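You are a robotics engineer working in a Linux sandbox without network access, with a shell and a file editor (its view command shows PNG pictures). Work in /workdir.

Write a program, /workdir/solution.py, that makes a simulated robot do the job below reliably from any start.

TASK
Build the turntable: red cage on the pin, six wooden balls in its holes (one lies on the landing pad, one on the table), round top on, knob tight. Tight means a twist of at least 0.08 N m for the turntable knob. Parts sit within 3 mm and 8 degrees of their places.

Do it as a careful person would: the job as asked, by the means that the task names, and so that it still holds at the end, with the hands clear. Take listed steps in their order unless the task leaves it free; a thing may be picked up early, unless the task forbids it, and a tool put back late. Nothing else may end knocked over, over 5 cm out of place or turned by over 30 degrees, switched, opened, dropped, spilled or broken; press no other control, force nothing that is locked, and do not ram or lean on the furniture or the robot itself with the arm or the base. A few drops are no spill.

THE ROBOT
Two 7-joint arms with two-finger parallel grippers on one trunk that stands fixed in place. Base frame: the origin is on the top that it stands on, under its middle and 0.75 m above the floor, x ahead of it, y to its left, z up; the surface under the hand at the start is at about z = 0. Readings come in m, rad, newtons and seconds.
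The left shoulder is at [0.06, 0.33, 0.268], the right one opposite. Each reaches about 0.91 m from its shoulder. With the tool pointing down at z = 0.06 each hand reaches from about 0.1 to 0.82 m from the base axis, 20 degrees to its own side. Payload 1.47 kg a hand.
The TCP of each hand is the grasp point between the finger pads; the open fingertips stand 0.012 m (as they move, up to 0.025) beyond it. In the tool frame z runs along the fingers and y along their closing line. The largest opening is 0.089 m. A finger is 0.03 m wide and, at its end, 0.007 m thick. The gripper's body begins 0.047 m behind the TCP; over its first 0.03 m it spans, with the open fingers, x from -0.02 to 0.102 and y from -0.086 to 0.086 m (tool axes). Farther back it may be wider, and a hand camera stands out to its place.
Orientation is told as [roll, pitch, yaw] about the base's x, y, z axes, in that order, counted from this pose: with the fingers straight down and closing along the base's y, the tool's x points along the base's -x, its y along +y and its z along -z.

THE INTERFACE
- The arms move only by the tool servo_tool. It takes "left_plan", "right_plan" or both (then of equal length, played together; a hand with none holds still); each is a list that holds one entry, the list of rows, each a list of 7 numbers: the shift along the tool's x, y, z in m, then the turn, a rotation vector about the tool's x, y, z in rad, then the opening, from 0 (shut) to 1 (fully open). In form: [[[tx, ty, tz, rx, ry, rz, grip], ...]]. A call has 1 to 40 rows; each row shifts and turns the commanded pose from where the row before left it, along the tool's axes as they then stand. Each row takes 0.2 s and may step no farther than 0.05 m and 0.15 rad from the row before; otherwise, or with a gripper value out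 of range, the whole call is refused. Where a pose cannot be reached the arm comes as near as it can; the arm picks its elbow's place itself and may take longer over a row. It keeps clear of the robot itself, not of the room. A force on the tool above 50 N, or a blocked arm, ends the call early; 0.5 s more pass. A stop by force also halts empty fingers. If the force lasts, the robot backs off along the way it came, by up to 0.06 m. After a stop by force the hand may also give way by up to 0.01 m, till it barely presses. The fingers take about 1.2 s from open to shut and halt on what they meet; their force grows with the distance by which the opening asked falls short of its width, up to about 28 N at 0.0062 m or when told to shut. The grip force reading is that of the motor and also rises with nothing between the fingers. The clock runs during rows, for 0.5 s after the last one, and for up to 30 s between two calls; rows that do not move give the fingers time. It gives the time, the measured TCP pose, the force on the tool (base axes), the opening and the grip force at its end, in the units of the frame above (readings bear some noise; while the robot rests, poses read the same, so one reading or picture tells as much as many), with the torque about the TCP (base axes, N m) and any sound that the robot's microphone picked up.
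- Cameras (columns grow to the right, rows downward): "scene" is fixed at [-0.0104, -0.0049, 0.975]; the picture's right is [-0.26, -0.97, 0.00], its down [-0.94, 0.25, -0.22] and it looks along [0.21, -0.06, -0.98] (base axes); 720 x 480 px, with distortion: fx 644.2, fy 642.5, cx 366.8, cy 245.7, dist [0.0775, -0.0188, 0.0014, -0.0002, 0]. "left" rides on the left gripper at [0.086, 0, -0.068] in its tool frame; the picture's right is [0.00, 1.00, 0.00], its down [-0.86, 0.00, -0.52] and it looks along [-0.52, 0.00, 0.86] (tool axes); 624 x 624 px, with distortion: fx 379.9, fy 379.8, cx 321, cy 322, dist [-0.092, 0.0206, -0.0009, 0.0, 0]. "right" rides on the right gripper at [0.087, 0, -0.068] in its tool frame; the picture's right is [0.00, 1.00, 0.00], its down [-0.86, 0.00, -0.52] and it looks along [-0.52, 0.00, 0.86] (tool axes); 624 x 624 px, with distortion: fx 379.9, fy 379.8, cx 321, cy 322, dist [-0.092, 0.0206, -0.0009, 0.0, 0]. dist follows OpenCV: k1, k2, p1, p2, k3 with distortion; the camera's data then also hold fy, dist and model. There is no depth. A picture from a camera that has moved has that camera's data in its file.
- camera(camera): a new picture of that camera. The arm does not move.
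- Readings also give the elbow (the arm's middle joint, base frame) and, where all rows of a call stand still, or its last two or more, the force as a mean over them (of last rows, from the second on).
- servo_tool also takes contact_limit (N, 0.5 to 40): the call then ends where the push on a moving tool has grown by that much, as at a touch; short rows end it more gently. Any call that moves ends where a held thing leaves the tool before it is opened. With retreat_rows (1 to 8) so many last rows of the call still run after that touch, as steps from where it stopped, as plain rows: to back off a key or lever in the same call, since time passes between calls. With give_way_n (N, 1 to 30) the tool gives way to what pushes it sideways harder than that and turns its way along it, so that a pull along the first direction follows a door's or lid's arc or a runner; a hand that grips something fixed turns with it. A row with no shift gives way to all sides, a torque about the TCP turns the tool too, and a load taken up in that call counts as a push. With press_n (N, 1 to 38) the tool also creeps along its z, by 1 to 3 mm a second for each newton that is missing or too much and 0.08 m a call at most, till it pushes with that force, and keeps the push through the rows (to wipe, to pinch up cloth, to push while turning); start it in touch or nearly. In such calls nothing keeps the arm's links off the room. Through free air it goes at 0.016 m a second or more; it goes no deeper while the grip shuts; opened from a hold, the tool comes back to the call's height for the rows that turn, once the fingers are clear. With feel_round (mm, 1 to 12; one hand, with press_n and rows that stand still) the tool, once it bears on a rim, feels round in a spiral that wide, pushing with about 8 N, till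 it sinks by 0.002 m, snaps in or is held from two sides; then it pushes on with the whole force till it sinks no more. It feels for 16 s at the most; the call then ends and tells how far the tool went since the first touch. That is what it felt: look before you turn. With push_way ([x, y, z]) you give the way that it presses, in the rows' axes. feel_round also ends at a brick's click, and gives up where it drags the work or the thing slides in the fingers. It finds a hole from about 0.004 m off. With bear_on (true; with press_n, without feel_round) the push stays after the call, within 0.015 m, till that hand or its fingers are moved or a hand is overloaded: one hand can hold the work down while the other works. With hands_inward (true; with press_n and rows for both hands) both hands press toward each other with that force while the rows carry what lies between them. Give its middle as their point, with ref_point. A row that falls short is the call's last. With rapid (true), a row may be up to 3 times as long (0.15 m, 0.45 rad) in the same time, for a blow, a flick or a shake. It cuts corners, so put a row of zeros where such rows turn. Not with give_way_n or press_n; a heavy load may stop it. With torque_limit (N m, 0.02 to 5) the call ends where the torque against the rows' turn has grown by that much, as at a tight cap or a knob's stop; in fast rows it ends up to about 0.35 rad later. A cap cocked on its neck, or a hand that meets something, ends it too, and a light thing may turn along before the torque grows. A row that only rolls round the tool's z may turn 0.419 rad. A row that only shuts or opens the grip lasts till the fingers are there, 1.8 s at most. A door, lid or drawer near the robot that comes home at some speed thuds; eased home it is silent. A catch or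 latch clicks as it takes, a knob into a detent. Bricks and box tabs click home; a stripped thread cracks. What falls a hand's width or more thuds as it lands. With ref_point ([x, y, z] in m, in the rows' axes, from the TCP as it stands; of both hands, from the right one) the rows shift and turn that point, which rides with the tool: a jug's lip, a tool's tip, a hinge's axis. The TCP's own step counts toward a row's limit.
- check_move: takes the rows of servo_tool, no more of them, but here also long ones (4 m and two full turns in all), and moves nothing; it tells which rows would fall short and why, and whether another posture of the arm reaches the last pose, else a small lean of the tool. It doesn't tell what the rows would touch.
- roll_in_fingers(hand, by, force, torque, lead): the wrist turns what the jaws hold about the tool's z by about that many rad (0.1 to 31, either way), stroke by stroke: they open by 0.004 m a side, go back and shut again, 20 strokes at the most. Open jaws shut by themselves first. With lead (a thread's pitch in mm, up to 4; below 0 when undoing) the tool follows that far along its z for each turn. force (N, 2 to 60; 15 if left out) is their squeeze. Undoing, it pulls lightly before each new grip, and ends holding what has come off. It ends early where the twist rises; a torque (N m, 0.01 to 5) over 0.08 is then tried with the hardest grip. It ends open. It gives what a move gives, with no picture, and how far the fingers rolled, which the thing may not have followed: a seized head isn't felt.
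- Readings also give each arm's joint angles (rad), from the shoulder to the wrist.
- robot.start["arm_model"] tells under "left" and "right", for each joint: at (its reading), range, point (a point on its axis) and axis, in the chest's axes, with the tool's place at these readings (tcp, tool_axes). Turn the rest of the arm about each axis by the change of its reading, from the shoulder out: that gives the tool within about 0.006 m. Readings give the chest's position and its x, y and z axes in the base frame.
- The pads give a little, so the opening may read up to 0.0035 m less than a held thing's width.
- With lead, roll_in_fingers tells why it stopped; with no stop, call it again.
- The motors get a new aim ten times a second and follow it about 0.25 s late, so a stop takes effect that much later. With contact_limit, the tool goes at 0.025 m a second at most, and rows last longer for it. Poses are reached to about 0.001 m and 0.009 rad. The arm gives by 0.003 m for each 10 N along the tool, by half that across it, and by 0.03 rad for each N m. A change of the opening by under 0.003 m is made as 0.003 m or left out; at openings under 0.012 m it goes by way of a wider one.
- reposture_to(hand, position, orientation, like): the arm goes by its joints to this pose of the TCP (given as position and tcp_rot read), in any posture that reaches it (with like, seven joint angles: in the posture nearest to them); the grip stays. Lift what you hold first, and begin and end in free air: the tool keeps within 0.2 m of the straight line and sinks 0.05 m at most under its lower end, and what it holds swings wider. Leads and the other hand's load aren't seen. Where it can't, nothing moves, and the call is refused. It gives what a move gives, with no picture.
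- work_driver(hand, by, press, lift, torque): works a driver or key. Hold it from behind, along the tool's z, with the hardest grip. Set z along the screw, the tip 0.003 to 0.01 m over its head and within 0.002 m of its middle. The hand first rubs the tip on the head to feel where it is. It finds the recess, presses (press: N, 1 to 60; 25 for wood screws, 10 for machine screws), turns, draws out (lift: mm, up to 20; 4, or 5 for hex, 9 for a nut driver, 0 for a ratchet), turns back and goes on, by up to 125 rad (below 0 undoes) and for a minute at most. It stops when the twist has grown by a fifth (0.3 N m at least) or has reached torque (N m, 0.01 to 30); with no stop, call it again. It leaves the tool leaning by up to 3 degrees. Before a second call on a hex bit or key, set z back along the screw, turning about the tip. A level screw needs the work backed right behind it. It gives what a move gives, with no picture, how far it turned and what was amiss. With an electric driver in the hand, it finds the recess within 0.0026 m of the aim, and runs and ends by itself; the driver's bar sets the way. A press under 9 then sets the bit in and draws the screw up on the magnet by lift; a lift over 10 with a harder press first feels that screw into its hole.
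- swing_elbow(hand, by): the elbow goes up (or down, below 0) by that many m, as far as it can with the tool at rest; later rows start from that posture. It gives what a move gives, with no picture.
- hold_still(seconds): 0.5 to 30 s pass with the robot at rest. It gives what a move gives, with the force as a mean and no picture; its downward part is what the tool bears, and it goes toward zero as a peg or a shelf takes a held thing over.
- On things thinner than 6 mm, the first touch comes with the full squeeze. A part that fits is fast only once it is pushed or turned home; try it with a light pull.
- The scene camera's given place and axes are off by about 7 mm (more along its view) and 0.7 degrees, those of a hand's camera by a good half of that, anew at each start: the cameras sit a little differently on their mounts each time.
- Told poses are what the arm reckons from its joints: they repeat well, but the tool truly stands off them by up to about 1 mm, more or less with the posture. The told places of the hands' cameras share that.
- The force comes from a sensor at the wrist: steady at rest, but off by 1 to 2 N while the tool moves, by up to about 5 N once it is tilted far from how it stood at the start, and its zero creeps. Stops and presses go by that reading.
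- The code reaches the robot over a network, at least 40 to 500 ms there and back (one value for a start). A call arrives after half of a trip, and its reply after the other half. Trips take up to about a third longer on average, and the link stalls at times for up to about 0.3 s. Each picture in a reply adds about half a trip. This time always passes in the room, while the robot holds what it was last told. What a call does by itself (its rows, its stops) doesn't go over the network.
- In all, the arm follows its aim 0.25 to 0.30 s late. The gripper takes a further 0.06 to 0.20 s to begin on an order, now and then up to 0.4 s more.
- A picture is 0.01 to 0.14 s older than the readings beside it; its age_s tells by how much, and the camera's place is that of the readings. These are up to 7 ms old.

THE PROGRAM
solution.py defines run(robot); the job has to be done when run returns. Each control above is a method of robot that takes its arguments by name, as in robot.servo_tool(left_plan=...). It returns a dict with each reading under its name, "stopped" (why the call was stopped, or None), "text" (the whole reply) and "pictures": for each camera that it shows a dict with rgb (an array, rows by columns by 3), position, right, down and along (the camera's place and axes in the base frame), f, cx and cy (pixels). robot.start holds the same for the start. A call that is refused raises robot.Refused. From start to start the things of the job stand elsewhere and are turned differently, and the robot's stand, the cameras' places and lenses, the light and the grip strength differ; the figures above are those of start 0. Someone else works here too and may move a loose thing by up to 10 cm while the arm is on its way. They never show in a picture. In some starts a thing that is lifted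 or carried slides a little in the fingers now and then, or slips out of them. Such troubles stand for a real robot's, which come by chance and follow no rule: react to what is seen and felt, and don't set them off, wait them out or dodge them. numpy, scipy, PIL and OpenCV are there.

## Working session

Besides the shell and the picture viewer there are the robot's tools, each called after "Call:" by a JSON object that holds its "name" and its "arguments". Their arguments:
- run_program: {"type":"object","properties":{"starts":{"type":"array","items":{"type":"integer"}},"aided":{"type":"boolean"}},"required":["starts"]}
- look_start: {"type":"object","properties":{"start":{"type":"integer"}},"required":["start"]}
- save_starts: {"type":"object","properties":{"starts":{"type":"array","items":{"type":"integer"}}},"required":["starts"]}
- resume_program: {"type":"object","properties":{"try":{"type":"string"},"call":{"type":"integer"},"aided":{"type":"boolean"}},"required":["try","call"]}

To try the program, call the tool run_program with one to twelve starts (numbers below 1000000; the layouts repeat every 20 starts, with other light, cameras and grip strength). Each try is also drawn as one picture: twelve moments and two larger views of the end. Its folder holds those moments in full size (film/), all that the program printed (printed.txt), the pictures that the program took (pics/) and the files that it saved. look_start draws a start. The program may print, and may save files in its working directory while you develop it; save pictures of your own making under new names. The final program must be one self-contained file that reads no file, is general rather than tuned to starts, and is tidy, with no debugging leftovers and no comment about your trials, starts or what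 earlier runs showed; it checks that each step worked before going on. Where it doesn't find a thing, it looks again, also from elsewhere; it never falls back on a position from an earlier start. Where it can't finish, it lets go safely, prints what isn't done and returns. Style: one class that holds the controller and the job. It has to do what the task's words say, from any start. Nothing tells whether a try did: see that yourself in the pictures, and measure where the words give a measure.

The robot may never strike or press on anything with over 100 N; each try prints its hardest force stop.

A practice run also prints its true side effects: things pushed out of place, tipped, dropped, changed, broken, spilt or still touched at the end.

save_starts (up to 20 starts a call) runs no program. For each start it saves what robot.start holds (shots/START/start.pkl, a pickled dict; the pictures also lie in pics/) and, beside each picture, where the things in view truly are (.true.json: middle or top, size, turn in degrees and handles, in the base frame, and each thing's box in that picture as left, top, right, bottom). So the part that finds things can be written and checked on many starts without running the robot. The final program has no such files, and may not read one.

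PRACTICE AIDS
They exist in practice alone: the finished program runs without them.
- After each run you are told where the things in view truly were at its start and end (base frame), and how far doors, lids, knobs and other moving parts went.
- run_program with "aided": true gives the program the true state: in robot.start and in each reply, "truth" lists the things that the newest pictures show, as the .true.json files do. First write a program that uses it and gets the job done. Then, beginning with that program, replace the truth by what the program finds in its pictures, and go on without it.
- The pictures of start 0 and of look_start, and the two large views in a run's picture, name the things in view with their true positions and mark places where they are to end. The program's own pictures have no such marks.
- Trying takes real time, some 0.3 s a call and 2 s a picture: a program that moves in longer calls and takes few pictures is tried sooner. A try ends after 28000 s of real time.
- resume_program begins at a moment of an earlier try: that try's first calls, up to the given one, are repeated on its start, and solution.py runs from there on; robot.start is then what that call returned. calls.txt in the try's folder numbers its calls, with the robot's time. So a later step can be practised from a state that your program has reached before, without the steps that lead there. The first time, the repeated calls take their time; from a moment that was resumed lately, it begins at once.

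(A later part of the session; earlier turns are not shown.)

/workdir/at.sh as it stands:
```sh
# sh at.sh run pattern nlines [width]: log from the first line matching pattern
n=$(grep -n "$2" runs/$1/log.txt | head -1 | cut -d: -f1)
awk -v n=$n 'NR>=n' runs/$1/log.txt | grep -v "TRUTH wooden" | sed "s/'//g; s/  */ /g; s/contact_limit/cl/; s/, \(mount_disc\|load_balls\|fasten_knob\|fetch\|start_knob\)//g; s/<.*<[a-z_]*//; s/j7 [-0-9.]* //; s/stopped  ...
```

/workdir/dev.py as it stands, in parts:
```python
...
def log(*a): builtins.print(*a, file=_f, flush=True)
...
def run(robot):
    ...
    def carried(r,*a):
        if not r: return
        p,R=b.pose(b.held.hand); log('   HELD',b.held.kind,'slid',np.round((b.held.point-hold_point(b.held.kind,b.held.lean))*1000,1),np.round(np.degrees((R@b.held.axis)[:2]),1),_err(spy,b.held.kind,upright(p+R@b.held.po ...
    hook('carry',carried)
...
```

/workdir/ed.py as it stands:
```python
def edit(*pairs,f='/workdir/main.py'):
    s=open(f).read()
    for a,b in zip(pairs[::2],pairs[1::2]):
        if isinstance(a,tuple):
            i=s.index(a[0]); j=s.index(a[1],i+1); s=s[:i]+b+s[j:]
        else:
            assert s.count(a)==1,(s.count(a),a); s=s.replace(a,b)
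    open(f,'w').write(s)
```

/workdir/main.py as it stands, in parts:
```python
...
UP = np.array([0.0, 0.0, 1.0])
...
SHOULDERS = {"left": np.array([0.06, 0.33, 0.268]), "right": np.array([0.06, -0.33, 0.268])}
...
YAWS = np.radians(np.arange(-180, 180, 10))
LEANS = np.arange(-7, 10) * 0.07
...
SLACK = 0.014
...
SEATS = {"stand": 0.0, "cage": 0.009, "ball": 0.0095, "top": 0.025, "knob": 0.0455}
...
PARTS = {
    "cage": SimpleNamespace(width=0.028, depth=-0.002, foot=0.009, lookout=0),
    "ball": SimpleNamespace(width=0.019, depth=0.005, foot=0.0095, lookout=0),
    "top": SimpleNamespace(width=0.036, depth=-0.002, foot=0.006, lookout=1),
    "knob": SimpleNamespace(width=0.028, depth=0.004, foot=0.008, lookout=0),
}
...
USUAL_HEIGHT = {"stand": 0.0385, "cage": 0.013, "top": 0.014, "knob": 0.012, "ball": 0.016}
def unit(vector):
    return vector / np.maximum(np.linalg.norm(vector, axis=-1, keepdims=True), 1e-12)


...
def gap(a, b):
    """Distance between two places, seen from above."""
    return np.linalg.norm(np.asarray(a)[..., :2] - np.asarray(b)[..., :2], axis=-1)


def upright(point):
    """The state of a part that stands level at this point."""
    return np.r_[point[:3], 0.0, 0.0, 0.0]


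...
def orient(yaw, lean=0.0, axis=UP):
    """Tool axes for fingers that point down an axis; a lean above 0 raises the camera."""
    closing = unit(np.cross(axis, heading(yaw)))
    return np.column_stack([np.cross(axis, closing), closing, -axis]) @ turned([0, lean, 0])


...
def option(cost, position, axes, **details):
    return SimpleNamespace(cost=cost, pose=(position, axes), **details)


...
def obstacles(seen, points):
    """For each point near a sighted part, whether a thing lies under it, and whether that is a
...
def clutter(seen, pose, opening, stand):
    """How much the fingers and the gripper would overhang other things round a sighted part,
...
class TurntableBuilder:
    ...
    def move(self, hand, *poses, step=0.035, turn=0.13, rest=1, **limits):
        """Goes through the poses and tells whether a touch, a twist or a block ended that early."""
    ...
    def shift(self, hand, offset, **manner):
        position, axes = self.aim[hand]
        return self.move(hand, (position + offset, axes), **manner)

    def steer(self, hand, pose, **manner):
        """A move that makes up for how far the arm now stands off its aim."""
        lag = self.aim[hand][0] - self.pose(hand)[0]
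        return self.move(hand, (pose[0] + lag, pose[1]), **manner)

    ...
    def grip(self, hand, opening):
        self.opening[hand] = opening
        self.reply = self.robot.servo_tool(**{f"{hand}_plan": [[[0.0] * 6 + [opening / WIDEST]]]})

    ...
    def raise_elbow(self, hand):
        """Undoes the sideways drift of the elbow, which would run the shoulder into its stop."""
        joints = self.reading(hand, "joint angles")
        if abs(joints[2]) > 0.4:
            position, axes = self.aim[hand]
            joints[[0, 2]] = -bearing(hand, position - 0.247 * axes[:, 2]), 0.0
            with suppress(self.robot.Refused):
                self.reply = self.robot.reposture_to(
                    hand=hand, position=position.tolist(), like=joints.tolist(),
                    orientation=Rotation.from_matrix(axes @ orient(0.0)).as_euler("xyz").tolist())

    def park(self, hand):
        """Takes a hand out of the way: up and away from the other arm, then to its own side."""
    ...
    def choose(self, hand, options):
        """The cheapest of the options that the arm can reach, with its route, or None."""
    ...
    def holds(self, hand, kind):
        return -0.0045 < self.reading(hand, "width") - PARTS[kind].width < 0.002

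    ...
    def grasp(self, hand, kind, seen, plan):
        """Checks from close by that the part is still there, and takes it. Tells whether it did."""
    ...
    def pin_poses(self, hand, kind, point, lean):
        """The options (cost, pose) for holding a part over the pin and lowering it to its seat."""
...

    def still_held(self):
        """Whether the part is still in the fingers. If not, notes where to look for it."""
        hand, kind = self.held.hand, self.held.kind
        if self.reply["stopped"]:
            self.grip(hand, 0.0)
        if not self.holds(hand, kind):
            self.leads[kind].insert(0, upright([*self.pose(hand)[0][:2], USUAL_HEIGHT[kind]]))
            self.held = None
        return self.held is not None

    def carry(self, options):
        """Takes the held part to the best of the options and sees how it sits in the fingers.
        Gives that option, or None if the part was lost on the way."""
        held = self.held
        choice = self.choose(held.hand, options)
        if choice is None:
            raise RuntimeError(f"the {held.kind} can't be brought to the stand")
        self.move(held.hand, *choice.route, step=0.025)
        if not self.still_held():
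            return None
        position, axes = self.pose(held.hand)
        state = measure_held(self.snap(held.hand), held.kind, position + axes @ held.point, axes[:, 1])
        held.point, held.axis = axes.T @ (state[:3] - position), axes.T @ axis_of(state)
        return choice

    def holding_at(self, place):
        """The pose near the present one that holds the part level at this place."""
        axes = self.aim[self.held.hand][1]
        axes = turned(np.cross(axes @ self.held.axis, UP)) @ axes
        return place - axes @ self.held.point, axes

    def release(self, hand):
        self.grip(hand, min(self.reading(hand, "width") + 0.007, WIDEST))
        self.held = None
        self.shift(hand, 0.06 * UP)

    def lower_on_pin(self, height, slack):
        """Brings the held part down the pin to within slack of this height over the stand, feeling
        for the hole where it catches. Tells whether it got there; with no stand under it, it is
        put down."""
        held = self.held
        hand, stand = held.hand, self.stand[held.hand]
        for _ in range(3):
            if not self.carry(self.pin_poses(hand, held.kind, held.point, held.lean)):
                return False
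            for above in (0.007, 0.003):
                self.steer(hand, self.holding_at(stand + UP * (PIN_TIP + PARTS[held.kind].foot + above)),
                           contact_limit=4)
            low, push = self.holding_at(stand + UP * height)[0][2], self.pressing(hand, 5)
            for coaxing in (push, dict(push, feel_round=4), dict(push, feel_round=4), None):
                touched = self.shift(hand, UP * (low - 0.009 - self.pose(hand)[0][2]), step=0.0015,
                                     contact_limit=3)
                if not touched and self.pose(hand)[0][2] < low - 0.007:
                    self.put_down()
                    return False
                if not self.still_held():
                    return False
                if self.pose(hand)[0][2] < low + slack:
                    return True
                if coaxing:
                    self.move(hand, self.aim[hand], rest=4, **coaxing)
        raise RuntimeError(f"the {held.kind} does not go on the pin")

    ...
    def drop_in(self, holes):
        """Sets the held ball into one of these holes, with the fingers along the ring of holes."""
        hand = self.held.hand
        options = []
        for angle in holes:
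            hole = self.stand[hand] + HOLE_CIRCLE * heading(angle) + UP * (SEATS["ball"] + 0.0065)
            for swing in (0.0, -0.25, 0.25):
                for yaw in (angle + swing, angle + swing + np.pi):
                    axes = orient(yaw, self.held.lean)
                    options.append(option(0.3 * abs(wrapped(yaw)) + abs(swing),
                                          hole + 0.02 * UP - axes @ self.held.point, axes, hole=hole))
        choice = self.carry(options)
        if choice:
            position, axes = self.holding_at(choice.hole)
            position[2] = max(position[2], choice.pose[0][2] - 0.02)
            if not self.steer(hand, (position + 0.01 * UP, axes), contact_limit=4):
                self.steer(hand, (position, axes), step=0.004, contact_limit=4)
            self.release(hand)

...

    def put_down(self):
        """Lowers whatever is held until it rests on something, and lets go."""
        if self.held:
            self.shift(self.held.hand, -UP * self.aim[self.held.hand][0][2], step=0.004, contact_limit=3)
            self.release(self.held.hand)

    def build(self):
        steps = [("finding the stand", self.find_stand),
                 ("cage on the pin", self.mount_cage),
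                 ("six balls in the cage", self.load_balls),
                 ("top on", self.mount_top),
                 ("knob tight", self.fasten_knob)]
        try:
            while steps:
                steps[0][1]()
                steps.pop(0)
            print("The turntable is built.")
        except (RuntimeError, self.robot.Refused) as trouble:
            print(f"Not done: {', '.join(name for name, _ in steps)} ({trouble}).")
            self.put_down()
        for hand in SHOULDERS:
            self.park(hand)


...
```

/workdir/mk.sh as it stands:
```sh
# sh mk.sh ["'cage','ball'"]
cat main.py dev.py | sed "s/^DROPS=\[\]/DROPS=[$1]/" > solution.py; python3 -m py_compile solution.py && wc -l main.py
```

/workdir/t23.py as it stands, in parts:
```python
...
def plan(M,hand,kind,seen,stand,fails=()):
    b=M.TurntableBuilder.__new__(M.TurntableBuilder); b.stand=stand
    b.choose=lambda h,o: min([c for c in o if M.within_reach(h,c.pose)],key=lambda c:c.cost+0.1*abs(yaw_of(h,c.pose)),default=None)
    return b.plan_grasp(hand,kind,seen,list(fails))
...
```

Call:
{"name": "run_program", "arguments": {"starts": [402,405,411,417], "aided": true}}

```text
start 402: the program ran to its end; ended at 713 s after 395 calls; force stops 0; side effects: ball on the floor; tt ball on the floor; picture: runs/020_start402/film.png
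truly, at the start (base frame, m): ball cage middle [0.31, 0.098, 0.013], turned -78.0 degrees; wooden ball middle [0.262, 0.008, 0.014], turned -90.0 degrees; wooden ball middle [0.262, -0.036, 0.014], turned -90.0 degrees; wooden ball middle [0.31, 0.008, 0.014], turned 90.0 degrees; wooden ball middle [0.31, -0.036, 0.014], turned 90.0 degrees; wooden ball middle [0.493, -0.016, 0.028], turned -86.0 degrees; wooden ball middle [0.344, 0.227, 0.01], turned 72.0 degrees; round top middle [0.209, -0.296, 0.012], turned 168.0 degrees; turntable knob middle [0.378, -0.032, 0.012], turned 142.0 degrees; right arrow key middle [0.446, 0.252, 0.104], slid to -0.0 (shut 0.0, open 0.002); down arrow key middle [0.435, 0.269, 0.104], slid to -0.0 (shut 0.0, open 0.002); right shift key middle [0.458, 0.275, 0.104], slid to -0.0 (shut 0.0, open 0.002); up arrow key middle [0.423, 0.286, 0.104], slid to -0.0 (shut 0.0, open 0.002); enter key middle [0.479, 0.285, 0.104], slid to -0.0 (shut 0.0, open 0.002); slash key middle [0.44, 0.301, 0.104], slid to -0.0 (shut 0.0, open 0.002); left arrow key middle [0.411, 0.303, 0.104], slid to -0.0 (shut 0.0, open 0.002)
truly, at the end (base frame, m): ball cage middle [0.311, -0.14, 0.047], turned -62.0 degrees; wooden ball middle [0.276, -0.138, 0.048], turned -81.0 degrees; wooden ball middle [0.346, -0.141, 0.048], turned 118.0 degrees; wooden ball middle [0.293, -0.169, 0.048], turned -14.0 degrees; wooden ball middle [0.33, -0.111, 0.048], turned -22.0 degrees; round top middle [0.209, -0.296, 0.012], turned 168.0 degrees; turntable knob middle [0.378, -0.032, 0.012], turned 142.0 degrees; left arrow key middle [0.411, 0.303, 0.104], slid to -0.0 (shut 0.0, open 0.002); up arrow key middle [0.423, 0.286, 0.104], slid to -0.0 (shut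 0.0, open 0.002); down arrow key middle [0.435, 0.269, 0.104], slid to -0.0 (shut 0.0, open 0.002); space key middle [0.375, 0.355, 0.104], slid to -0.0 (shut 0.0, open 0.002); right arrow key middle [0.446, 0.252, 0.104], slid to -0.0 (shut 0.0, open 0.002); comma key middle [0.421, 0.328, 0.104], slid to -0.0 (shut 0.0, open 0.002); full stop key middle [0.43, 0.315, 0.104], slid to -0.0 (shut 0.0, open 0.002); M key middle [0.411, 0.342, 0.104], slid to -0.0 (shut 0.0, open 0.002); slash key middle [0.44, 0.301, 0.104], slid to -0.0 (shut 0.0, open 0.002)
truly, parts that move: right arrow key slides from 0 (shut) to 2 (open) mm: -0 at the start, -0 to -0 on the way, -0 at the end; down arrow key slides from 0 (shut) to 2 (open) mm: -0 at the start, -0 to -0 on the way, -0 at the end; right shift key slides from 0 (shut) to 2 (open) mm: -0 at the start, -0 to -0 on the way, -0 at the end; up arrow key slides from 0 (shut) to 2 (open) mm: -0 at the start, -0 to -0 on the way, -0 at the end; enter key slides from 0 (shut) to 2 (open) mm: -0 at the start, -0 to -0 on the way, -0 at the end; slash key slides from 0 (shut) to 2 (open) mm: -0 at the start, -0 to -0 on the way, -0 at the end; left arrow key slides from 0 (shut) to 2 (open) mm: -0 at the start, -0 to -0 on the way, -0 at the end; space key slides from 0 (shut) to 2 (open) mm: -0 at the start, -0 to -0 on the way, -0 at the end
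Not done: six balls in the cage, top on, knob tight (no loose ball could be found and grasped).

start 405: the program ran to its end; ended at 987 s after 554 calls; force stops 0; side effects: none; picture: runs/020_start405/film.png
truly, at the start (base frame, m): ball cage middle [0.31, 0.098, 0.013], turned -78.0 degrees; wooden ball middle [0.262, 0.008, 0.014], turned -90.0 degrees; wooden ball middle [0.262, -0.036, 0.014], turned -90.0 degrees; wooden ball middle [0.31, 0.008, 0.014], turned 90.0 degrees; wooden ball middle [0.31, -0.036, 0.014], turned 90.0 degrees; wooden ball middle [0.494, -0.012, 0.028], turned -88.0 degrees; wooden ball middle [0.356, 0.214, 0.01], turned 112.0 degrees; round top middle [0.236, -0.31, 0.015], turned -177.0 degrees; turntable knob middle [0.36, -0.014, 0.012], turned -90.0 degrees; right arrow key middle [0.446, 0.252, 0.104], slid to -0.0 (shut 0.0, open 0.002); down arrow key middle [0.434, 0.269, 0.104], slid to -0.0 (shut 0.0, open 0.002); right shift key middle [0.458, 0.275, 0.104], slid to -0.0 (shut 0.0, open 0.002); up arrow key middle [0.423, 0.286, 0.104], slid to -0.0 (shut 0.0, open 0.002); slash key middle [0.44, 0.301, 0.104], slid to -0.0 (shut 0.0, open 0.002); enter key middle [0.479, 0.285, 0.104], slid to -0.0 (shut 0.0, open 0.002); apostrophe key middle [0.463, 0.307, 0.104], slid to -0.0 (shut 0.0, open 0.002)
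truly, at the end (base frame, m): ball cage middle [0.311, -0.141, 0.047], turned -77.0 degrees; wooden ball middle [0.345, -0.152, 0.048], turned -168.0 degrees; wooden ball middle [0.266, -0.087, 0.014], turned -18.0 degrees; wooden ball middle [0.336, -0.116, 0.048], turned 141.0 degrees; wooden ball middle [0.053, -0.114, 0.01], turned -70.0 degrees; wooden ball middle [0.286, -0.164, 0.048], turned -58.0 degrees; wooden ball middle [0.278, -0.131, 0.048], turned 49.0 degrees; round top middle [0.236, -0.31, 0.015], turned -177.0 degrees; turntable knob middle [0.36, -0.014, 0.012], turned -90.0 degrees; left arrow key middle [0.411, 0.303, 0.104], slid to -0.0 (shut 0.0, open 0.002); up arrow key middle [0.423, 0.286, 0.104], slid to -0.0 (shut 0.0, open 0.002); space key middle [0.375, 0.355, 0.104], slid to -0.0 (shut 0.0, open 0.002); down arrow key middle [0.434, 0.269, 0.104], slid to -0.0 (shut 0.0, open 0.002); right arrow key middle [0.446, 0.252, 0.104], slid to -0.0 (shut 0.0, open 0.002); comma key middle [0.421, 0.328, 0.104], slid to -0.0 (shut 0.0, open 0.002); full stop key middle [0.43, 0.315, 0.104], slid to -0.0 (shut 0.0, open 0.002)
truly, parts that move: right arrow key slides from 0 (shut) to 2 (open) mm: -0 at the start, -0 to -0 on the way, -0 at the end; down arrow key slides from 0 (shut) to 2 (open) mm: -0 at the start, -0 to -0 on the way, -0 at the end; right shift key slides from 0 (shut) to 2 (open) mm: -0 at the start, -0 to -0 on the way, -0 at the end; up arrow key slides from 0 (shut) to 2 (open) mm: -0 at the start, -0 to -0 on the way, -0 at the end; slash key slides from 0 (shut) to 2 (open) mm: -0 at the start, -0 to -0 on the way, -0 at the end; enter key slides from 0 (shut) to 2 (open) mm: -0 at the start, -0 to -0 on the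 way, -0 at the end; apostrophe key slides from 0 (shut) to 2 (open) mm: -0 at the start, -0 to -0 on the way, -0 at the end; left arrow key slides from 0 (shut) to 2 (open) mm: -0 at the start, -0 to -0 on the way, -0 at the end
Not done: six balls in the cage, top on, knob tight (no loose ball could be found and grasped).

start 411: the program ran to its end; ended at 952 s after 574 calls; force stops 0; side effects: none; picture: runs/020_start411/film.png
truly, at the start (base frame, m): ball cage middle [0.26, 0.048, 0.013], turned -78.0 degrees; wooden ball middle [0.212, -0.042, 0.014], turned -90.0 degrees; wooden ball middle [0.212, -0.086, 0.014], turned -90.0 degrees; wooden ball middle [0.26, -0.042, 0.014], turned 90.0 degrees; wooden ball middle [0.26, -0.086, 0.014], turned 90.0 degrees; wooden ball middle [0.44, -0.063, 0.028], turned -84.0 degrees; wooden ball middle [0.271, 0.165, 0.01], turned 57.0 degrees; round top middle [0.292, -0.399, 0.016], turned 11.0 degrees; turntable knob middle [0.31, -0.064, 0.012], turned -90.0 degrees; right arrow key middle [0.396, 0.202, 0.104], slid to -0.0 (shut 0.0, open 0.002); down arrow key middle [0.384, 0.219, 0.104], slid to -0.0 (shut 0.0, open 0.002); right shift key middle [0.408, 0.225, 0.104], slid to -0.0 (shut 0.0, open 0.002); up arrow key middle [0.373, 0.236, 0.104], slid to -0.0 (shut 0.0, open 0.002); enter key middle [0.429, 0.235, 0.104], slid to -0.0 (shut 0.0, open 0.002); slash key middle [0.39, 0.251, 0.104], slid to -0.0 (shut 0.0, open 0.002); left arrow key middle [0.361, 0.253, 0.104], slid to -0.0 (shut 0.0, open 0.002)
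truly, at the end (base frame, m): ball cage middle [0.26, -0.19, 0.047], turned -66.0 degrees; round top middle [0.26, -0.19, 0.066], turned 58.0 degrees; turntable knob middle [0.26, -0.191, 0.084], turned -130.0 degrees; left arrow key middle [0.361, 0.253, 0.104], slid to -0.0 (shut 0.0, open 0.002); space key middle [0.325, 0.305, 0.104], slid to -0.0 (shut 0.0, open 0.002); up arrow key middle [0.373, 0.236, 0.104], slid to -0.0 (shut 0.0, open 0.002); M key middle [0.361, 0.292, 0.104], slid to -0.0 (shut 0.0, open 0.002); comma key middle [0.371, 0.278, 0.104], slid to -0.0 (shut 0.0, open 0.002); full stop key middle [0.38, 0.265, 0.104], slid to -0.0 (shut 0.0, open 0.002); down arrow key middle [0.384, 0.219, 0.104], slid to -0.0 (shut 0.0, open 0.002); slash key middle [0.39, 0.251, 0.104], slid to -0.0 (shut 0.0, open 0.002); V key middle [0.333, 0.333, 0.104], slid to -0.0 (shut 0.0, open 0.002); K key middle [0.385, 0.298, 0.104], slid to -0.0 (shut 0.0, open 0.002); J key middle [0.375, 0.312, 0.104], slid to -0.0 (shut 0.0, open 0.002); right arrow key middle [0.396, 0.202, 0.104], slid to -0.0 (shut 0.0, open 0.002); L key middle [0.394, 0.284, 0.104], slid to -0.0 (shut 0.0, open 0.002)
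truly, parts that move: right arrow key slides from 0 (shut) to 2 (open) mm: -0 at the start, -0 to -0 on the way, -0 at the end; down arrow key slides from 0 (shut) to 2 (open) mm: -0 at the start, -0 to -0 on the way, -0 at the end; right shift key slides from 0 (shut) to 2 (open) mm: -0 at the start, -0 to -0 on the way, -0 at the end; up arrow key slides from 0 (shut) to 2 (open) mm: -0 at the start, -0 to -0 on the way, -0 at the end; enter key slides from 0 (shut) to 2 (open) mm: -0 at the start, -0 to -0 on the way, -0 at the end; slash key slides from 0 (shut) to 2 (open) mm: -0 at the start, -0 to -0 on the way, -0 at the end; left arrow key slides from 0 (shut) to 2 (open) mm: -0 at the start, -0 to -0 on the way, -0 at the end; space key slides from 0 (shut) to 2 (open) mm: -0 at the start, -0 to -0 on the way, -0 at the end
The turntable is built.

start 417: the program ran to its end; ended at 1023 s after 604 calls; force stops 0; side effects: none; picture: runs/020_start417/film.png
truly, at the start (base frame, m): ball cage middle [0.21, 0.048, 0.013], turned -78.0 degrees; wooden ball middle [0.162, -0.042, 0.014], turned -90.0 degrees; wooden ball middle [0.162, -0.086, 0.014], turned -90.0 degrees; wooden ball middle [0.21, -0.042, 0.014], turned 90.0 degrees; wooden ball middle [0.21, -0.086, 0.014], turned 90.0 degrees; wooden ball middle [0.39, -0.037, 0.028], turned -89.0 degrees; wooden ball middle [0.21, 0.173, 0.01], turned 121.0 degrees; round top middle [0.197, -0.379, 0.018], turned 39.0 degrees; turntable knob middle [0.26, -0.064, 0.012], turned -90.0 degrees; green signal wire middle [0.551, 0.189, 0.097]; black banana plug middle [0.493, 0.208, 0.114], turned -55.0 degrees; red banana plug middle [0.512, 0.221, 0.114], turned -55.0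 degrees; green signal wire middle [0.573, 0.211, 0.094]; green signal wire middle [0.537, 0.195, 0.088]; short black jumper wire middle [0.543, 0.13, 0.06]; short white jumper wire middle [0.541, 0.128, 0.048]
truly, at the end (base frame, m): round top middle [0.211, -0.191, 0.066], turned 86.0 degrees; turntable knob middle [0.228, -0.155, 0.077], turned 153.0 degrees; left arrow key middle [0.311, 0.253, 0.104], slid to -0.0 (shut 0.0, open 0.002); up arrow key middle [0.323, 0.236, 0.104], slid to -0.0 (shut 0.0, open 0.002); full stop key middle [0.33, 0.265, 0.104], slid to -0.0 (shut 0.0, open 0.002); down arrow key middle [0.334, 0.219, 0.104], slid to -0.0 (shut 0.0, open 0.002); slash key middle [0.34, 0.251, 0.104], slid to -0.0 (shut 0.0, open 0.002); comma key middle [0.321, 0.278, 0.104], slid to -0.0 (shut 0.0, open 0.002); M key middle [0.311, 0.292, 0.104], slid to -0.0 (shut 0.0, open 0.002); right shift key middle [0.358, 0.225, 0.104], slid to -0.0 (shut 0.0, open 0.002); right arrow key middle [0.346, 0.202, 0.104], slid to -0.0 (shut 0.0, open 0.002); semicolon key middle [0.354, 0.271, 0.104], slid to -0.0 (shut 0.0, open 0.002); L key middle [0.344, 0.284, 0.104], slid to -0.0 (shut 0.0, open 0.002); apostrophe key middle [0.363, 0.257, 0.104], slid to -0.0 (shut 0.0, open 0.002); N key middle [0.302, 0.306, 0.104], slid to -0.0 (shut 0.0, open 0.002); K key middle [0.335, 0.298, 0.104], slid to -0.0 (shut 0.0, open 0.002)
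truly, parts that move: left arrow key slides from 0 (shut) to 2 (open) mm: -0 at the start, -0 to -0 on the way, -0 at the end; up arrow key slides from 0 (shut) to 2 (open) mm: -0 at the start, -0 to -0 on the way, -0 at the end; full stop key slides from 0 (shut) to 2 (open) mm: -0 at the start, -0 to -0 on the way, -0 at the end; down arrow key slides from 0 (shut) to 2 (open) mm: -0 at the start, -0 to -0 on the way, -0 at the end; slash key slides from 0 (shut) to 2 (open) mm: -0 at the start, -0 to -0 on the way, -0 at the end; comma key slides from 0 (shut) to 2 (open) mm: -0 at the start, -0 to -0 on the way, -0 at the end; M key slides from 0 (shut) to 2 (open) mm: -0 at the start, -0 to -0 on the way, -0 at the end; right arrow key slides from 0 (shut) to 2 (open) mm: -0 at the start, -0 to -0 on the way, -0 at the end
Not done: knob tight (no loose knob could be found and grasped).
```

```bash
cd /workdir; python3 sm.py runs/020*; for r in runs/020*; do echo == $r; grep -A14 "DROP" $r/log.txt | grep "DROP\|test drop\|TRUTH" | sed "s/ F \[.*//; s/  */ /g; s/,//g; s/\] \[.*//" | cut -c1-90 | tr '\n' ' ' | sed 's/ DROP/\nDROP/g'; echo; done; cat > f.sh <<'E'
awk -v a=$2 -v b=$3 '/^#/{n=substr($1,2)+0} n>=a && n<=b' runs/$1/log.txt | grep "PLAN\|STOP\|GRASP\|snap<grasp\|SPOT\|LOST\|HELD\|SEATED\|TRUTH [rtb]${4}" | sed "s/'//g; s/  */ /g; s/,//g; s/Tz.*STOP/STOP/; s/stopped in row/r/; s/(.* hand): the force on.*/touch/" | cut -c1-150; echo
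E
sh f.sh 020_start405 280 420
```

```text
020_start402 SCc+ LOST@59  UNSEATED@71 . cc+. . Bb+ LOST@138 . bb+ LOST@166 . bb+ SOUND@198 . b+. b+. b+. BBBBb SOUND@317  NOGRASP@318 bBBBBBBBBBB | cf 0 cpu 76 pics 104 calls 395 | Not done: six balls in the cage, top on, knob tight (no loose ball could be found and grasped).
020_start405 SCc+ LOST@61  UNSEATED@73 . cc+. . Bb+ LOST@140 . bb+ LOST@168 . b NOGRASP@187 b NOGRASP@200 b NOGRASP@213 b NOGRASP@226 b NOGRASP@239 b+. b+. b+. b+~. Bb NOGRASP@359 b NOGRASP@372 b NOGRASP@385 b NOGRASP@398 b NOGRASP@411 Bb NOGRASP@430 BBb NOGRASP@455 BBBBb NOGRASP@500 BBBb NOGRASP@532 BBB | cf 0 cpu 114 pics 139 calls 554 | Not done: six balls in the cage, top on, knob tight (no loose ball could be found and grasped).
020_start411 SCc+ LOST@58  UNSEATED@70 . cc+. . Bb+ LOST@139 . b+ LOST@162 . b NOGRASP@181 b+. b+. b+. b+. b+. b+. Tt+ LOST@357  UNSEATED@370 . . t+. Kk+ LOST@435  UNSEATED@447 . kKKKkk+. .  | cf 0 cpu 103 pics 130 calls 574 | The turntable is built.
020_start417 SCc+ LOST@57  UNSEATED@75 . cc+. . Bb+ LOST@142 . b+ LOST@164 . b+. b+. b+. b+. b+. Bb+. Tt+ LOST@354  UNSEATED@368 . . t+(push). Kk+ LOST@437  UNSEATED@449 . kkKkKKKkkKKKKKKKk NOGRASP@575 kKKK | cf 8 cpu 144 pics 154 calls 603 | Not done: knob tight (no loose knob could be found and grasped).
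== runs/020_start402

DROP cage row 12 of 16 #58 t=100.3 l [0.3106 -0.1373 0.1371  TRUTH ball cage [0.287 -0.023 0.028] -47.0 0 
DROP ball row 9 of 13 #137 t=235.9 l [0.3436 -0.1417 0.1109  TRUTH wooden ball [0.346 -0.145 0.048] 90.0 100 
DROP ball row 8 of 12 #165 t=283.9 l [0.2746 -0.133 0.1105  TRUTH wooden ball [0.269 -0.127 0.056] -50.0 39 
== runs/020_start405

DROP cage row 7 of 16 #60 t=90.6 l [0.3107 0.0501 0.1346  TRUTH ball cage [0.312 0.095 0.013] -79.0 0 
DROP ball row 8 of 11 #139 t=212.7 l [0.2759 -0.1279 0.094  TRUTH wooden ball [0.053 -0.114 0.01] -70.0 85 
DROP ball row 4 of 11 #167 t=254.4 l [0.2696 -0.0826 0.1234  TRUTH wooden ball [0.266 -0.087 0.014] -20.0 91 
== runs/020_start411

DROP cage row 7 of 16 #57 t=75.5 l [0.2604 -0.0716 0.1358  TRUTH ball cage [0.26 -0.023 0.026] -73.0 21 
DROP ball row 7 of 22 #138 t=186.2 l [0.278 0.0448 0.1242  TRUTH wooden ball [0.278 0.049 0.014] 47.0 69 
DROP ball row 8 of 17 #161 t=219.2 l [0.2875 -0.097 0.1239  TRUTH wooden ball [0.288 -0.087 0.014] -44.0 79 
DROP top row 10 of 16 #356 t=515.2 r [0.2644 -0.2307 0.1337  TRUTH round top [0.267 -0.254 0.045] 46.0 39 
DROP knob row 24 of 36 #434 t=643.2 l [0.2726 -0.1566 0.1282  TRUTH turntable knob [0.272 -0.15 0.071] 61.0 0 
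== runs/020_start417

DROP cage row 10 of 16 #56 t=85.5 l [0.2103 -0.1429 0.1332  TRUTH ball cage [0.211 -0.103 0.033] -68.0 16 
DROP ball row 4 of 22 #141 t=214.7 l [0.2161 0.1247 0.1239  TRUTH wooden ball [0.216 0.122 0.01] -100.0 70 
DROP ball row 9 of 20 #163 t=251.3 l [0.2313 -0.0463 0.1241  TRUTH wooden ball [0.229 -0.018 0.014] -108.0 85 
DROP top row 3 of 14 #353 t=568.7 r [0.1999 -0.3603 0.1353 
DROP knob row 30 of 36 #436 t=728.6 l [0.2147 -0.1816 0.1277  TRUTH turntable knob [0.228 -0.155 0.077] 154.0 90 
 HELD ball slid [-0. 0.9 0.2] [0. 0.] err [ 1.4 0.6 -0.6] tilt 97
 SPOT cage [ 0.3119 -0.1404 0.0474] 0.2 pics 70 71
 SEATED cage True [ 0.3119 -0.1404 0.0384] [0.7418 1.789 3.8834 4.9306]
 SPOT ball [0.311 0.0076 0.0141] 0.32 pics 72 73
 PLAN left ball cost 0.06 yaw 0.00 lean 0.00
#300 pic 74 left snap<grasp<fetch<load_balls
 GRASP ball True
 HELD ball slid [-0.1 -0.2 0.9] [-0. 0.] err [0.5 0.6 0.1] tilt 113
 SPOT cage [ 0.3119 -0.1404 0.0474] 0.2 pics 76 77
 SEATED cage True [ 0.3119 -0.1404 0.0384] [1.7883 3.8827 4.9299]
 SPOT ball [ 0.4951 -0.0124 0.0303] 0.32 pics 78 79
 PLAN left ball cost 3.19 yaw 0.00 lean 0.00
#325 pic 80 left snap<grasp<fetch<load_balls
 GRASP ball True
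 HELD ball slid [ 0.2 0. -3.6] [-0. 0.] err [0.6 0.2 0.8] tilt 60
 SPOT cage [ 0.3119 -0.1404 0.0474] 0.2 pics 82 83
 SEATED cage True [ 0.3119 -0.1404 0.0384] [1.7896 4.9312]
 SPOT ball [0.3819 0.0596 0.016 ] 0.38 pics 84 85
 SPOT ball [ 0.267 -0.0871 0.0134] 0.32 pics 86 87
 PLAN left ball cost 4.17 yaw -0.70 lean 0.42
#356 pic 88 left snap<grasp<fetch<load_balls
#357 t=596.4 l [0.2675 -0.0872 0.0509] [-0.002 0.42 -0.695] F [0.8 -1.1 0.6] STOP r 9 touch
 GRASP ball False
 SPOT ball [ 0.2669 -0.0868 0.0132] 0.32 pics 89 90
 PLAN left ball cost 5.17 yaw -0.70 lean 0.42
#369 pic 91 left snap<grasp<fetch<load_balls
#370 t=623.5 l [0.2681 -0.0882 0.052] [-0.002 0.422 -0.697] F [0.3 -1.1 0.8] STOP r 9 touch
 GRASP ball False
 SPOT ball [ 0.2668 -0.087 0.0139] 0.32 pics 92 93
 PLAN left ball cost 6.17 yaw -0.70 lean 0.42
#382 pic 94 left snap<grasp<fetch<load_balls
#383 t=651.1 l [0.2676 -0.0883 0.0519] [0.003 0.422 -0.697] F [0.0 -1.0 0.3] STOP r 9 touch
 GRASP ball False
 SPOT ball [ 0.2667 -0.087 0.0138] 0.32 pics 95 96
 PLAN left ball cost 6.70 yaw -0.70 lean 0.07
#395 pic 97 left snap<grasp<fetch<load_balls
#396 t=678.5 l [0.2659 -0.0872 0.0636] [0.004 0.07 -0.696] F [0.7 -1.1 1.5] STOP r 4 touch
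 GRASP ball False
 SPOT ball [ 0.2668 -0.0869 0.014 ] 0.32 pics 98 99
 PLAN left ball cost 7.54 yaw -0.70 lean 0.42
#408 pic 100 left snap<grasp<fetch<load_balls
#409 t=706.1 l [0.2675 -0.0872 0.0497] [-0.002 0.421 -0.7] F [0.4 -1.1 1.0] STOP r 10 touch
 GRASP ball False
 SPOT ball [0.3119 0.2096 0.016 ] 0.38 pics 101 102
```

```bash
cd /workdir && sh at.sh 020_start402 "^#177" 42 170 | grep -v "look spot"; grep "TRUTH wooden" runs/020_start402/log.txt | tail -14 | tr -s ' ' | cut -c19- | tr '\n' ';'; sh at.sh 020_start402 "^#30[3-9]" 24 170 | grep -v "look spot"
```

```text
#178 pic 46 left snap
 SPOT ball [ 0.2747 -0.133 0.016 ] 0.32 pics 45 46
 SEEN ball 0.32 [ 0.3448 -0.1428 0.0493 0. 0. 0. ] 0.68 err [-0.2 1.2 1.3] tilt 94
#182 pic 47 left snap
#185 pic 48 left snap
 SPOT ball [0.3445 0.2284 0.0116] 0.32 pics 47 48
 SEEN ball 0.32 [0.3444 0.2284 0.011 0. 0. 0. ] 0.63 err [0.4 1.4 1. ] tilt 98
 PLAN left ball cost 0.10 yaw 0.35 lean 0.00
#187 t=315.9 l [0.3444 0.2285 0.2496] [-0.002 0.002 0.349] F [-0.3 -0.1 -0.2] Tz 0.0 w 0.0329 0.2 [grasp] 
#188 t=324.2 l [0.3444 0.2284 0.0697] [0.0 0.004 0.349] F [-0.6 -0.1 -0.4] Tz 0.0 w 0.0329 0.0 [grasp] {cl: 4} 
#189 pic 49 left snap
#190 t=328.4 l [0.3442 0.2287 0.0307] [0.0 0.004 0.349] F [-0.3 -0.1 -0.4] Tz 0.0 w 0.0329 0.1 [steer grasp] {cl: 4} 
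#191 t=330.1 l [0.3443 0.2287 0.0308] [0.0 0.004 0.349] F [-0.3 0.0 -0.2] Tz 0.0 w 0.0189 28.0 [grip grasp] 
 GRASP ball True
#193 t=335.8 l [0.2751 -0.1351 0.094] [-0.005 0.0 -0.113] F [-0.2 0.1 -0.1] Tz 0.0 w 0.0189 28.1 [carry drop_in] 
#194 pic 50 left snap
 HELD ball slid [-0.7 1.2 1. ] [-0. 0.] err [ 0.9 0.9 -0. ] tilt 99
#195 t=338.2 l [0.2749 -0.1356 0.0872] [-0.005 0.0 -0.113] F [-0.2 0.1 1.5] Tz 0.0 w 0.0189 28.3 [steer drop_in] {cl: 4} 
#196 t=339.7 l [0.2749 -0.137 0.0867] [-0.005 0.0 -0.113] F [-0.1 0.1 1.3] Tz 0.0 w 0.0189 28.3 [steer drop_in] {cl: 4} STOP r3: touch
#197 t=341.0 l [0.2754 -0.1358 0.0865] [-0.003 0.0 -0.113] F [-0.3 0.4 1.4] Tz 0.0 w 0.0255 0.3 [grip release drop_in] 
#198 t=342.6 l [0.2752 -0.1356 0.146] [-0.005 0.0 -0.113] F [-0.4 0.1 -0.3] Tz 0.0 w 0.0253 0.1 [release drop_in] {heard: thud thud}
#202 pic 51 left snap
#205 pic 52 left snap
 SPOT cage [ 0.3103 -0.139 0.0484] 0.2 pics 51 52
 SEEN cage 0.2 [ 0.3114 -0.1389 0.0473 -0.0029 -0.0016 -0.0822] 0.76 err [0.4 1.1 0.3] tilt 0
 SEATED cage True [ 0.3109 -0.1389 0.0394] [0.965 2.0122 3.0594 4.1066 5.1538]
#208 pic 53 left snap
#211 pic 54 left snap
 SPOT ball [0.2621 0.0091 0.0155] 0.32 pics 53 54
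 SEEN ball 0.32 [0.2622 0.0094 0.018 0. 0. 0. ] 0.51 err [0.2 1.4 4. ] tilt 101
 SEEN ball 0.32 [0.3099 0.0095 0.0174 0. 0. 0. ] 0.47 err [-0.1 1.5 3.4] tilt 36
 PLAN left ball cost 0.00 yaw 0.00 lean 0.00
#213 t=363.7 l [0.2625 0.0093 0.2493] [0.0 -0.004 0.0] F [-0.3 -0.1 -0.4] Tz 0.0 w 0.0329 0.0 [grasp] 
 [0.344, 0.227, 0.01] 72.0 98; [0.346, -0.145, 0.048] 90.0 100; [0.269, -0.127, 0.056] -50.0 39; [0.275, -0.135, 0.073] 43.0 99; [0.267, -0.123, 0.056] -48.0 25; [-0.324, -0.098, -0.74] -1.0 152; [0.275, -0.138, 0.048] -80.0 97; [0.346, -0.142, 0.048] 107.0 104; [0.267, -0.12, 0.056] -40.0 40; [0.291, -0.168, 0.076] -22.0 36; [0.291, -0.168, 0.048] -17.0 37; [0.331, -0.11, 0.076] -31.0 64; [0.33, -0.111, 0.048] -31.0 64; [-1.068, 0.11, -0.74] -138.0 120;#305 pic 78 left snap
 SPOT ball [ 0.311 -0.1388 0.061 ] 0.38 pics 77 78
 SEEN ball 0.38 [ 0.3308 -0.1099 0.0488 0. 0. 0. ] 0.69 err [0.8 1.1 0.8] tilt 64
 SEEN ball 0.38 [ 0.2909 -0.1668 0.0484 0. 0. 0. ] 0.68 err [-0.1 1.2 0.4] tilt 37
 SEEN ball 0.38 [ 0.347 -0.1406 0.0483 0. 0. 0. ] 0.66 err [1. 1.4 0.3] tilt 104
 SEEN ball 0.38 [ 0.2673 -0.1181 0.057 0. 0. 0. ] 0.64 err [0.3 1.9 1. ] tilt 40
 SEEN ball 0.38 [ 0.2758 -0.1361 0.0486 0. 0. 0. ] 0.63 err [-0.2 1.9 0.6] tilt 98
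#308 pic 79 left snap
#311 pic 80 left snap
 SPOT ball [ 0.2673 -0.1181 0.057 ] 0.32 pics 79 80
 SEEN ball 0.32 [ 0.2674 -0.1182 0.0576 0. 0. 0. ] 0.74 err [0.4 1.8 1.6] tilt 40
 SEEN ball 0.32 [ 0.3304 -0.1098 0.0502 0. 0. 0. ] 0.69 err [0.4 1.2 2.2] tilt 64
 SEEN ball 0.32 [ 0.3467 -0.1407 0.0496 0. 0. 0. ] 0.67 err [0.7 1.3 1.6] tilt 104
 SEEN ball 0.32 [ 0.2909 -0.167 0.049 0. 0. 0. ] 0.65 err [-0.1 1. 1. ] tilt 37
 SEEN ball 0.32 [ 0.2757 -0.1362 0.0495 0. 0. 0. ] 0.59 err [-0.3 1.8 1.5] tilt 98
 PLAN left ball cost 1.56 yaw 0.00 lean 0.00
#313 t=545.5 l [0.2672 -0.1178 0.2501] [0.002 0.003 0.0] F [-0.1 -0.1 0.2] Tz 0.0 w 0.0331 0.1 [grasp] 
#314 t=552.1 l [0.2673 -0.118 0.117] [0.003 0.005 0.0] F [-0.2 -0.3 0.1] Tz 0.0 w 0.0331 0.1 [grasp] {cl: 4} 
#315 pic 81 left snap
#316 t=556.3 l [0.2682 -0.1197 0.0814] [-0.002 0.002 0.0] F [-0.1 -0.2 1.5] Tz 0.0 w 0.0331 0.1 [steer grasp] {cl: 4} STOP r11: touch
#317 t=557.6 l [0.2682 -0.1197 0.082] [0.0 0.004 0.0] F [-0.2 -0.3 0.1] Tz -0.01 w 0.0331 0.0 [grasp] {heard: thud thud}
```

```bash
cd /workdir && python3 - <<'E'
from ed import edit
edit(
# leads after a loss
'''            self.leads[kind].insert(0, upright([*self.pose(hand)[0][:2], USUAL_HEIGHT[kind]]))
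''','''            self.leads[kind][:0] = [upright(self.stand[hand] + UP * min(SEATS[kind] + 0.01, 0.035)),
                                    upright([*self.pose(hand)[0][:2], USUAL_HEIGHT[kind]])]
''',
# lookouts
'''                     (0.22, 0.1, 0), (0.22, -0.2, 0), (0.03, -0.36, 0)])''',
'''                     (0.22, 0.1, 0), (0.22, -0.2, 0), (0.03, -0.36, 0), (-0.14, 0.2, 0), (-0.14, 0.0, 0)])''',
# aside
('def hold_point(','def obstacles('),'''def hold_point(kind, lean=0.0, aside=0.0):
    """Where a part's origin belongs in the tool frame, given how deep the fingers may reach."""
    part = PARTS[kind]
    fingertips = np.sqrt(0.055 ** 2 - (part.width / 2 - 0.009) ** 2) - 0.03
    return np.array([aside, 0.0, fingertips - part.depth + (0.015 - abs(aside)) * np.tan(abs(lean))])


''',
'''LEANS = np.arange(-7, 10) * 0.07
''','''GRIPS = [(lean, -0.02 * lean) for lean in np.arange(-7, 10) * 0.07] + [(0.0, -0.009), (0.0, 0.009)]
''',
'''# How it works: distances of the camera, places round the stand to search, and grasping.
''','''# How it works: distances of the camera, places round the stand to search, and grasping.
# A grip is a lean of the tool and how far off the fingers' middle the part is held.
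''',
('        for lean in [0.0] if kind == "knob" else LEANS:','    def grasp('),'''        for lean, aside in GRIPS:
            hold = hold_point(kind, lean, aside)
            if (kind == "knob" and lean) or (kind != "ball" and not self.pin_poses(hand, kind, hold, lean)):
                continue
            for yaw in YAWS:
                axes = orient(yaw, lean, axis)
                pose = seen.state[:3] - axes @ hold, axes
                cost = (100 * abs(aside) + max(0, -2 * lean) + 0.3 * abs(yaw)
                        + clutter(seen, pose, PARTS[kind].width + SLACK, self.stand[hand])
                        + sum(np.cos(yaw - failed.yaw) ** 2 / (1 + 5 * abs(lean - failed.lean))
                              for failed in failures))
                options.append(option(cost, *pose, yaw=yaw, lean=lean, hold=hold))
        return self.choose(hand, options)

''',
'''        (position, axes), lean = plan.pose, plan.lean
''','''        position, axes = plan.pose
''',
'''                hold = hold_point(kind, lean)
                goal = state[:3] - axes @ hold
''','''                goal = state[:3] - axes @ plan.hold
''',
'lean=lean, point=hold)','lean=plan.lean, point=plan.hold)',
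'hold_point("knob", 0.0)','hold_point("knob")',
# routes
'''        """The ways to a pose: up, across above the work, and down. Near the other arm, a wide
        turn is made where the camera has room for it."""''','''        """The ways to a pose: up, across above the work, and down. A held part is turned before it
        is over the stand. Near the other arm, a wide turn is made where the camera has room for it."""''',
'''        yield start, end, pose
''','''        if self.held:
            via = end[0] + unit(start[0] - end[0]) * min(gap(start[0], end[0]), 0.14)
            yield start, (via, end[1]), end, pose
        yield start, end, pose
''',
# drop_in
('        choice = self.carry(options)\n        if choice:','    def load_balls'),'''        while options:
            choice = self.carry(options)
            if choice is None:
                return
            position, axes = self.holding_at(choice.hole)
            position[2] = max(position[2], choice.pose[0][2] - 0.02)
            if not self.steer(hand, (position + 0.01 * UP, axes), contact_limit=4):
                self.steer(hand, (position, axes), step=0.004, contact_limit=4)
            if self.pose(hand)[0][2] < position[2] + 0.004:
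                self.release(hand)
                return
            options = [other for other in options if other.hole is not choice.hole]
        raise RuntimeError("the cage's empty holes are blocked")

''')
E
sed -n '/def sightings/,/# Handling/p' main.py
```

```text
    def sightings(self, kind):
        """Close sightings of loose parts of a kind: first where some were seen, then all round,
        and then all round again from another side, where fainter ones count too."""
        leads = self.leads[kind]
        offsets = sorted(LOOKOUTS, key=lambda offset: gap(offset, LOOKOUTS[PARTS[kind].lookout]))
        lookouts = [(np.r_[self.stand["left"][:2], USUAL_HEIGHT[kind]] + offset, yaw)
                    for yaw in (0.0, 1.2) for offset in offsets]
        yaw = 0.0
        while leads or lookouts:
            if not leads:
                target, yaw = lookouts.pop(0)
                found = self.spot(hand_for(target), kind, target, FAR, 0.3, yaw=yaw)
                leads += [seen.state for seen in found if self.is_loose(kind, seen.state)]
                continue
            target = leads.pop(0)
            least = CLEAR[kind] * (0.8 if yaw else 1.0)
            found = [seen for seen in self.spot(hand_for(target), kind, target, NEAR, 0.12, yaw=yaw)
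                     if seen.clarity > least and self.is_loose(kind, seen.state)]
            if found:
                seen = min(found, key=lambda seen: gap(seen.state, target))
                leads[:] = [lead for lead in leads if gap(lead, seen.state) > 0.015]
                if gap(seen.state, target) < 0.03:
                    yield hand_for(target), seen
                else:
                    leads.insert(0, seen.state)

    # Handling
```

```bash
cd /workdir && python3 - <<'E'
from ed import edit
edit(('    def put_down(self):','    def build(self):'),'',
'''    def lower_on_pin(self, height, slack):
        """Brings the held part down the pin to within slack of this height over the stand, feeling
        for the hole where it catches. Tells whether it got there; with no stand under it, it is
        put down."""
''','''    def put_back(self):
        """Takes the held part back to where it lay, lowers it until it rests, and lets go."""
        hand, (position, axes) = self.held.hand, self.held.taken_at
        choice = self.choose(hand, [option(0.0, position + 0.06 * UP, axes)])
        if choice:
            self.move(hand, *choice.route, step=0.025)
        self.shift(hand, -UP * self.aim[hand][0][2], step=0.004, contact_limit=3)
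        self.note_leads()
        self.release(hand)

    def lower_on_pin(self, height, slack):
        """Brings the held part down the pin to within slack of this height over the stand, feeling
        for the hole where it catches. Tells whether it got there; with no stand under it, it is
        put back."""
''',
'''                    self.put_down()
                    return False''','''                    self.put_back()
                    return False''',
'''            self.put_down()
        for hand in SHOULDERS:
            self.park(hand)
''','''        with suppress(self.robot.Refused):
            if self.held:
                self.put_back()
            for hand in SHOULDERS:
                self.park(hand)
''',
'''        raise RuntimeError("the cage's empty holes are blocked")
''','''        self.put_back()
''',
'''        """Sets the held ball into one of these holes, with the fingers along the ring of holes."""''',
'''        """Sets the held ball into one of these holes, with the fingers along the ring of holes.
        If they are all blocked, it is put back."""''',
('    def still_held(self):','    def carry('),'''    def note_leads(self):
        """Notes where to look for a part like the one that leaves the hand: on the stand, and here."""
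        hand, kind = self.held.hand, self.held.kind
        self.leads[kind][:0] = [upright(self.stand[hand] + UP * min(SEATS[kind] + 0.01, 0.035)),
                                upright([*self.pose(hand)[0][:2], USUAL_HEIGHT[kind]])]

    def still_held(self):
        """Whether the part is still in the fingers."""
        if self.reply["stopped"]:
            self.grip(self.held.hand, 0.0)
        if not self.holds(self.held.hand, self.held.kind):
            self.note_leads()
            self.held = None
        return self.held is not None

''',
'''                        self.held = SimpleNamespace(hand=hand, kind=kind, lean=plan.lean, point=plan.hold)
''','''                        self.held = SimpleNamespace(hand=hand, kind=kind, lean=plan.lean,
                                                    point=plan.hold, taken_at=plan.pose)
''')
E
grep -n "put_down\|LEANS" main.py; sed -i 's/hold_point(b.held.kind,b.held.lean)/hold_point(b.held.kind,b.held.lean,-0.02*b.held.lean)/' dev.py; sh mk.sh
```

```text
1029 main.py
```

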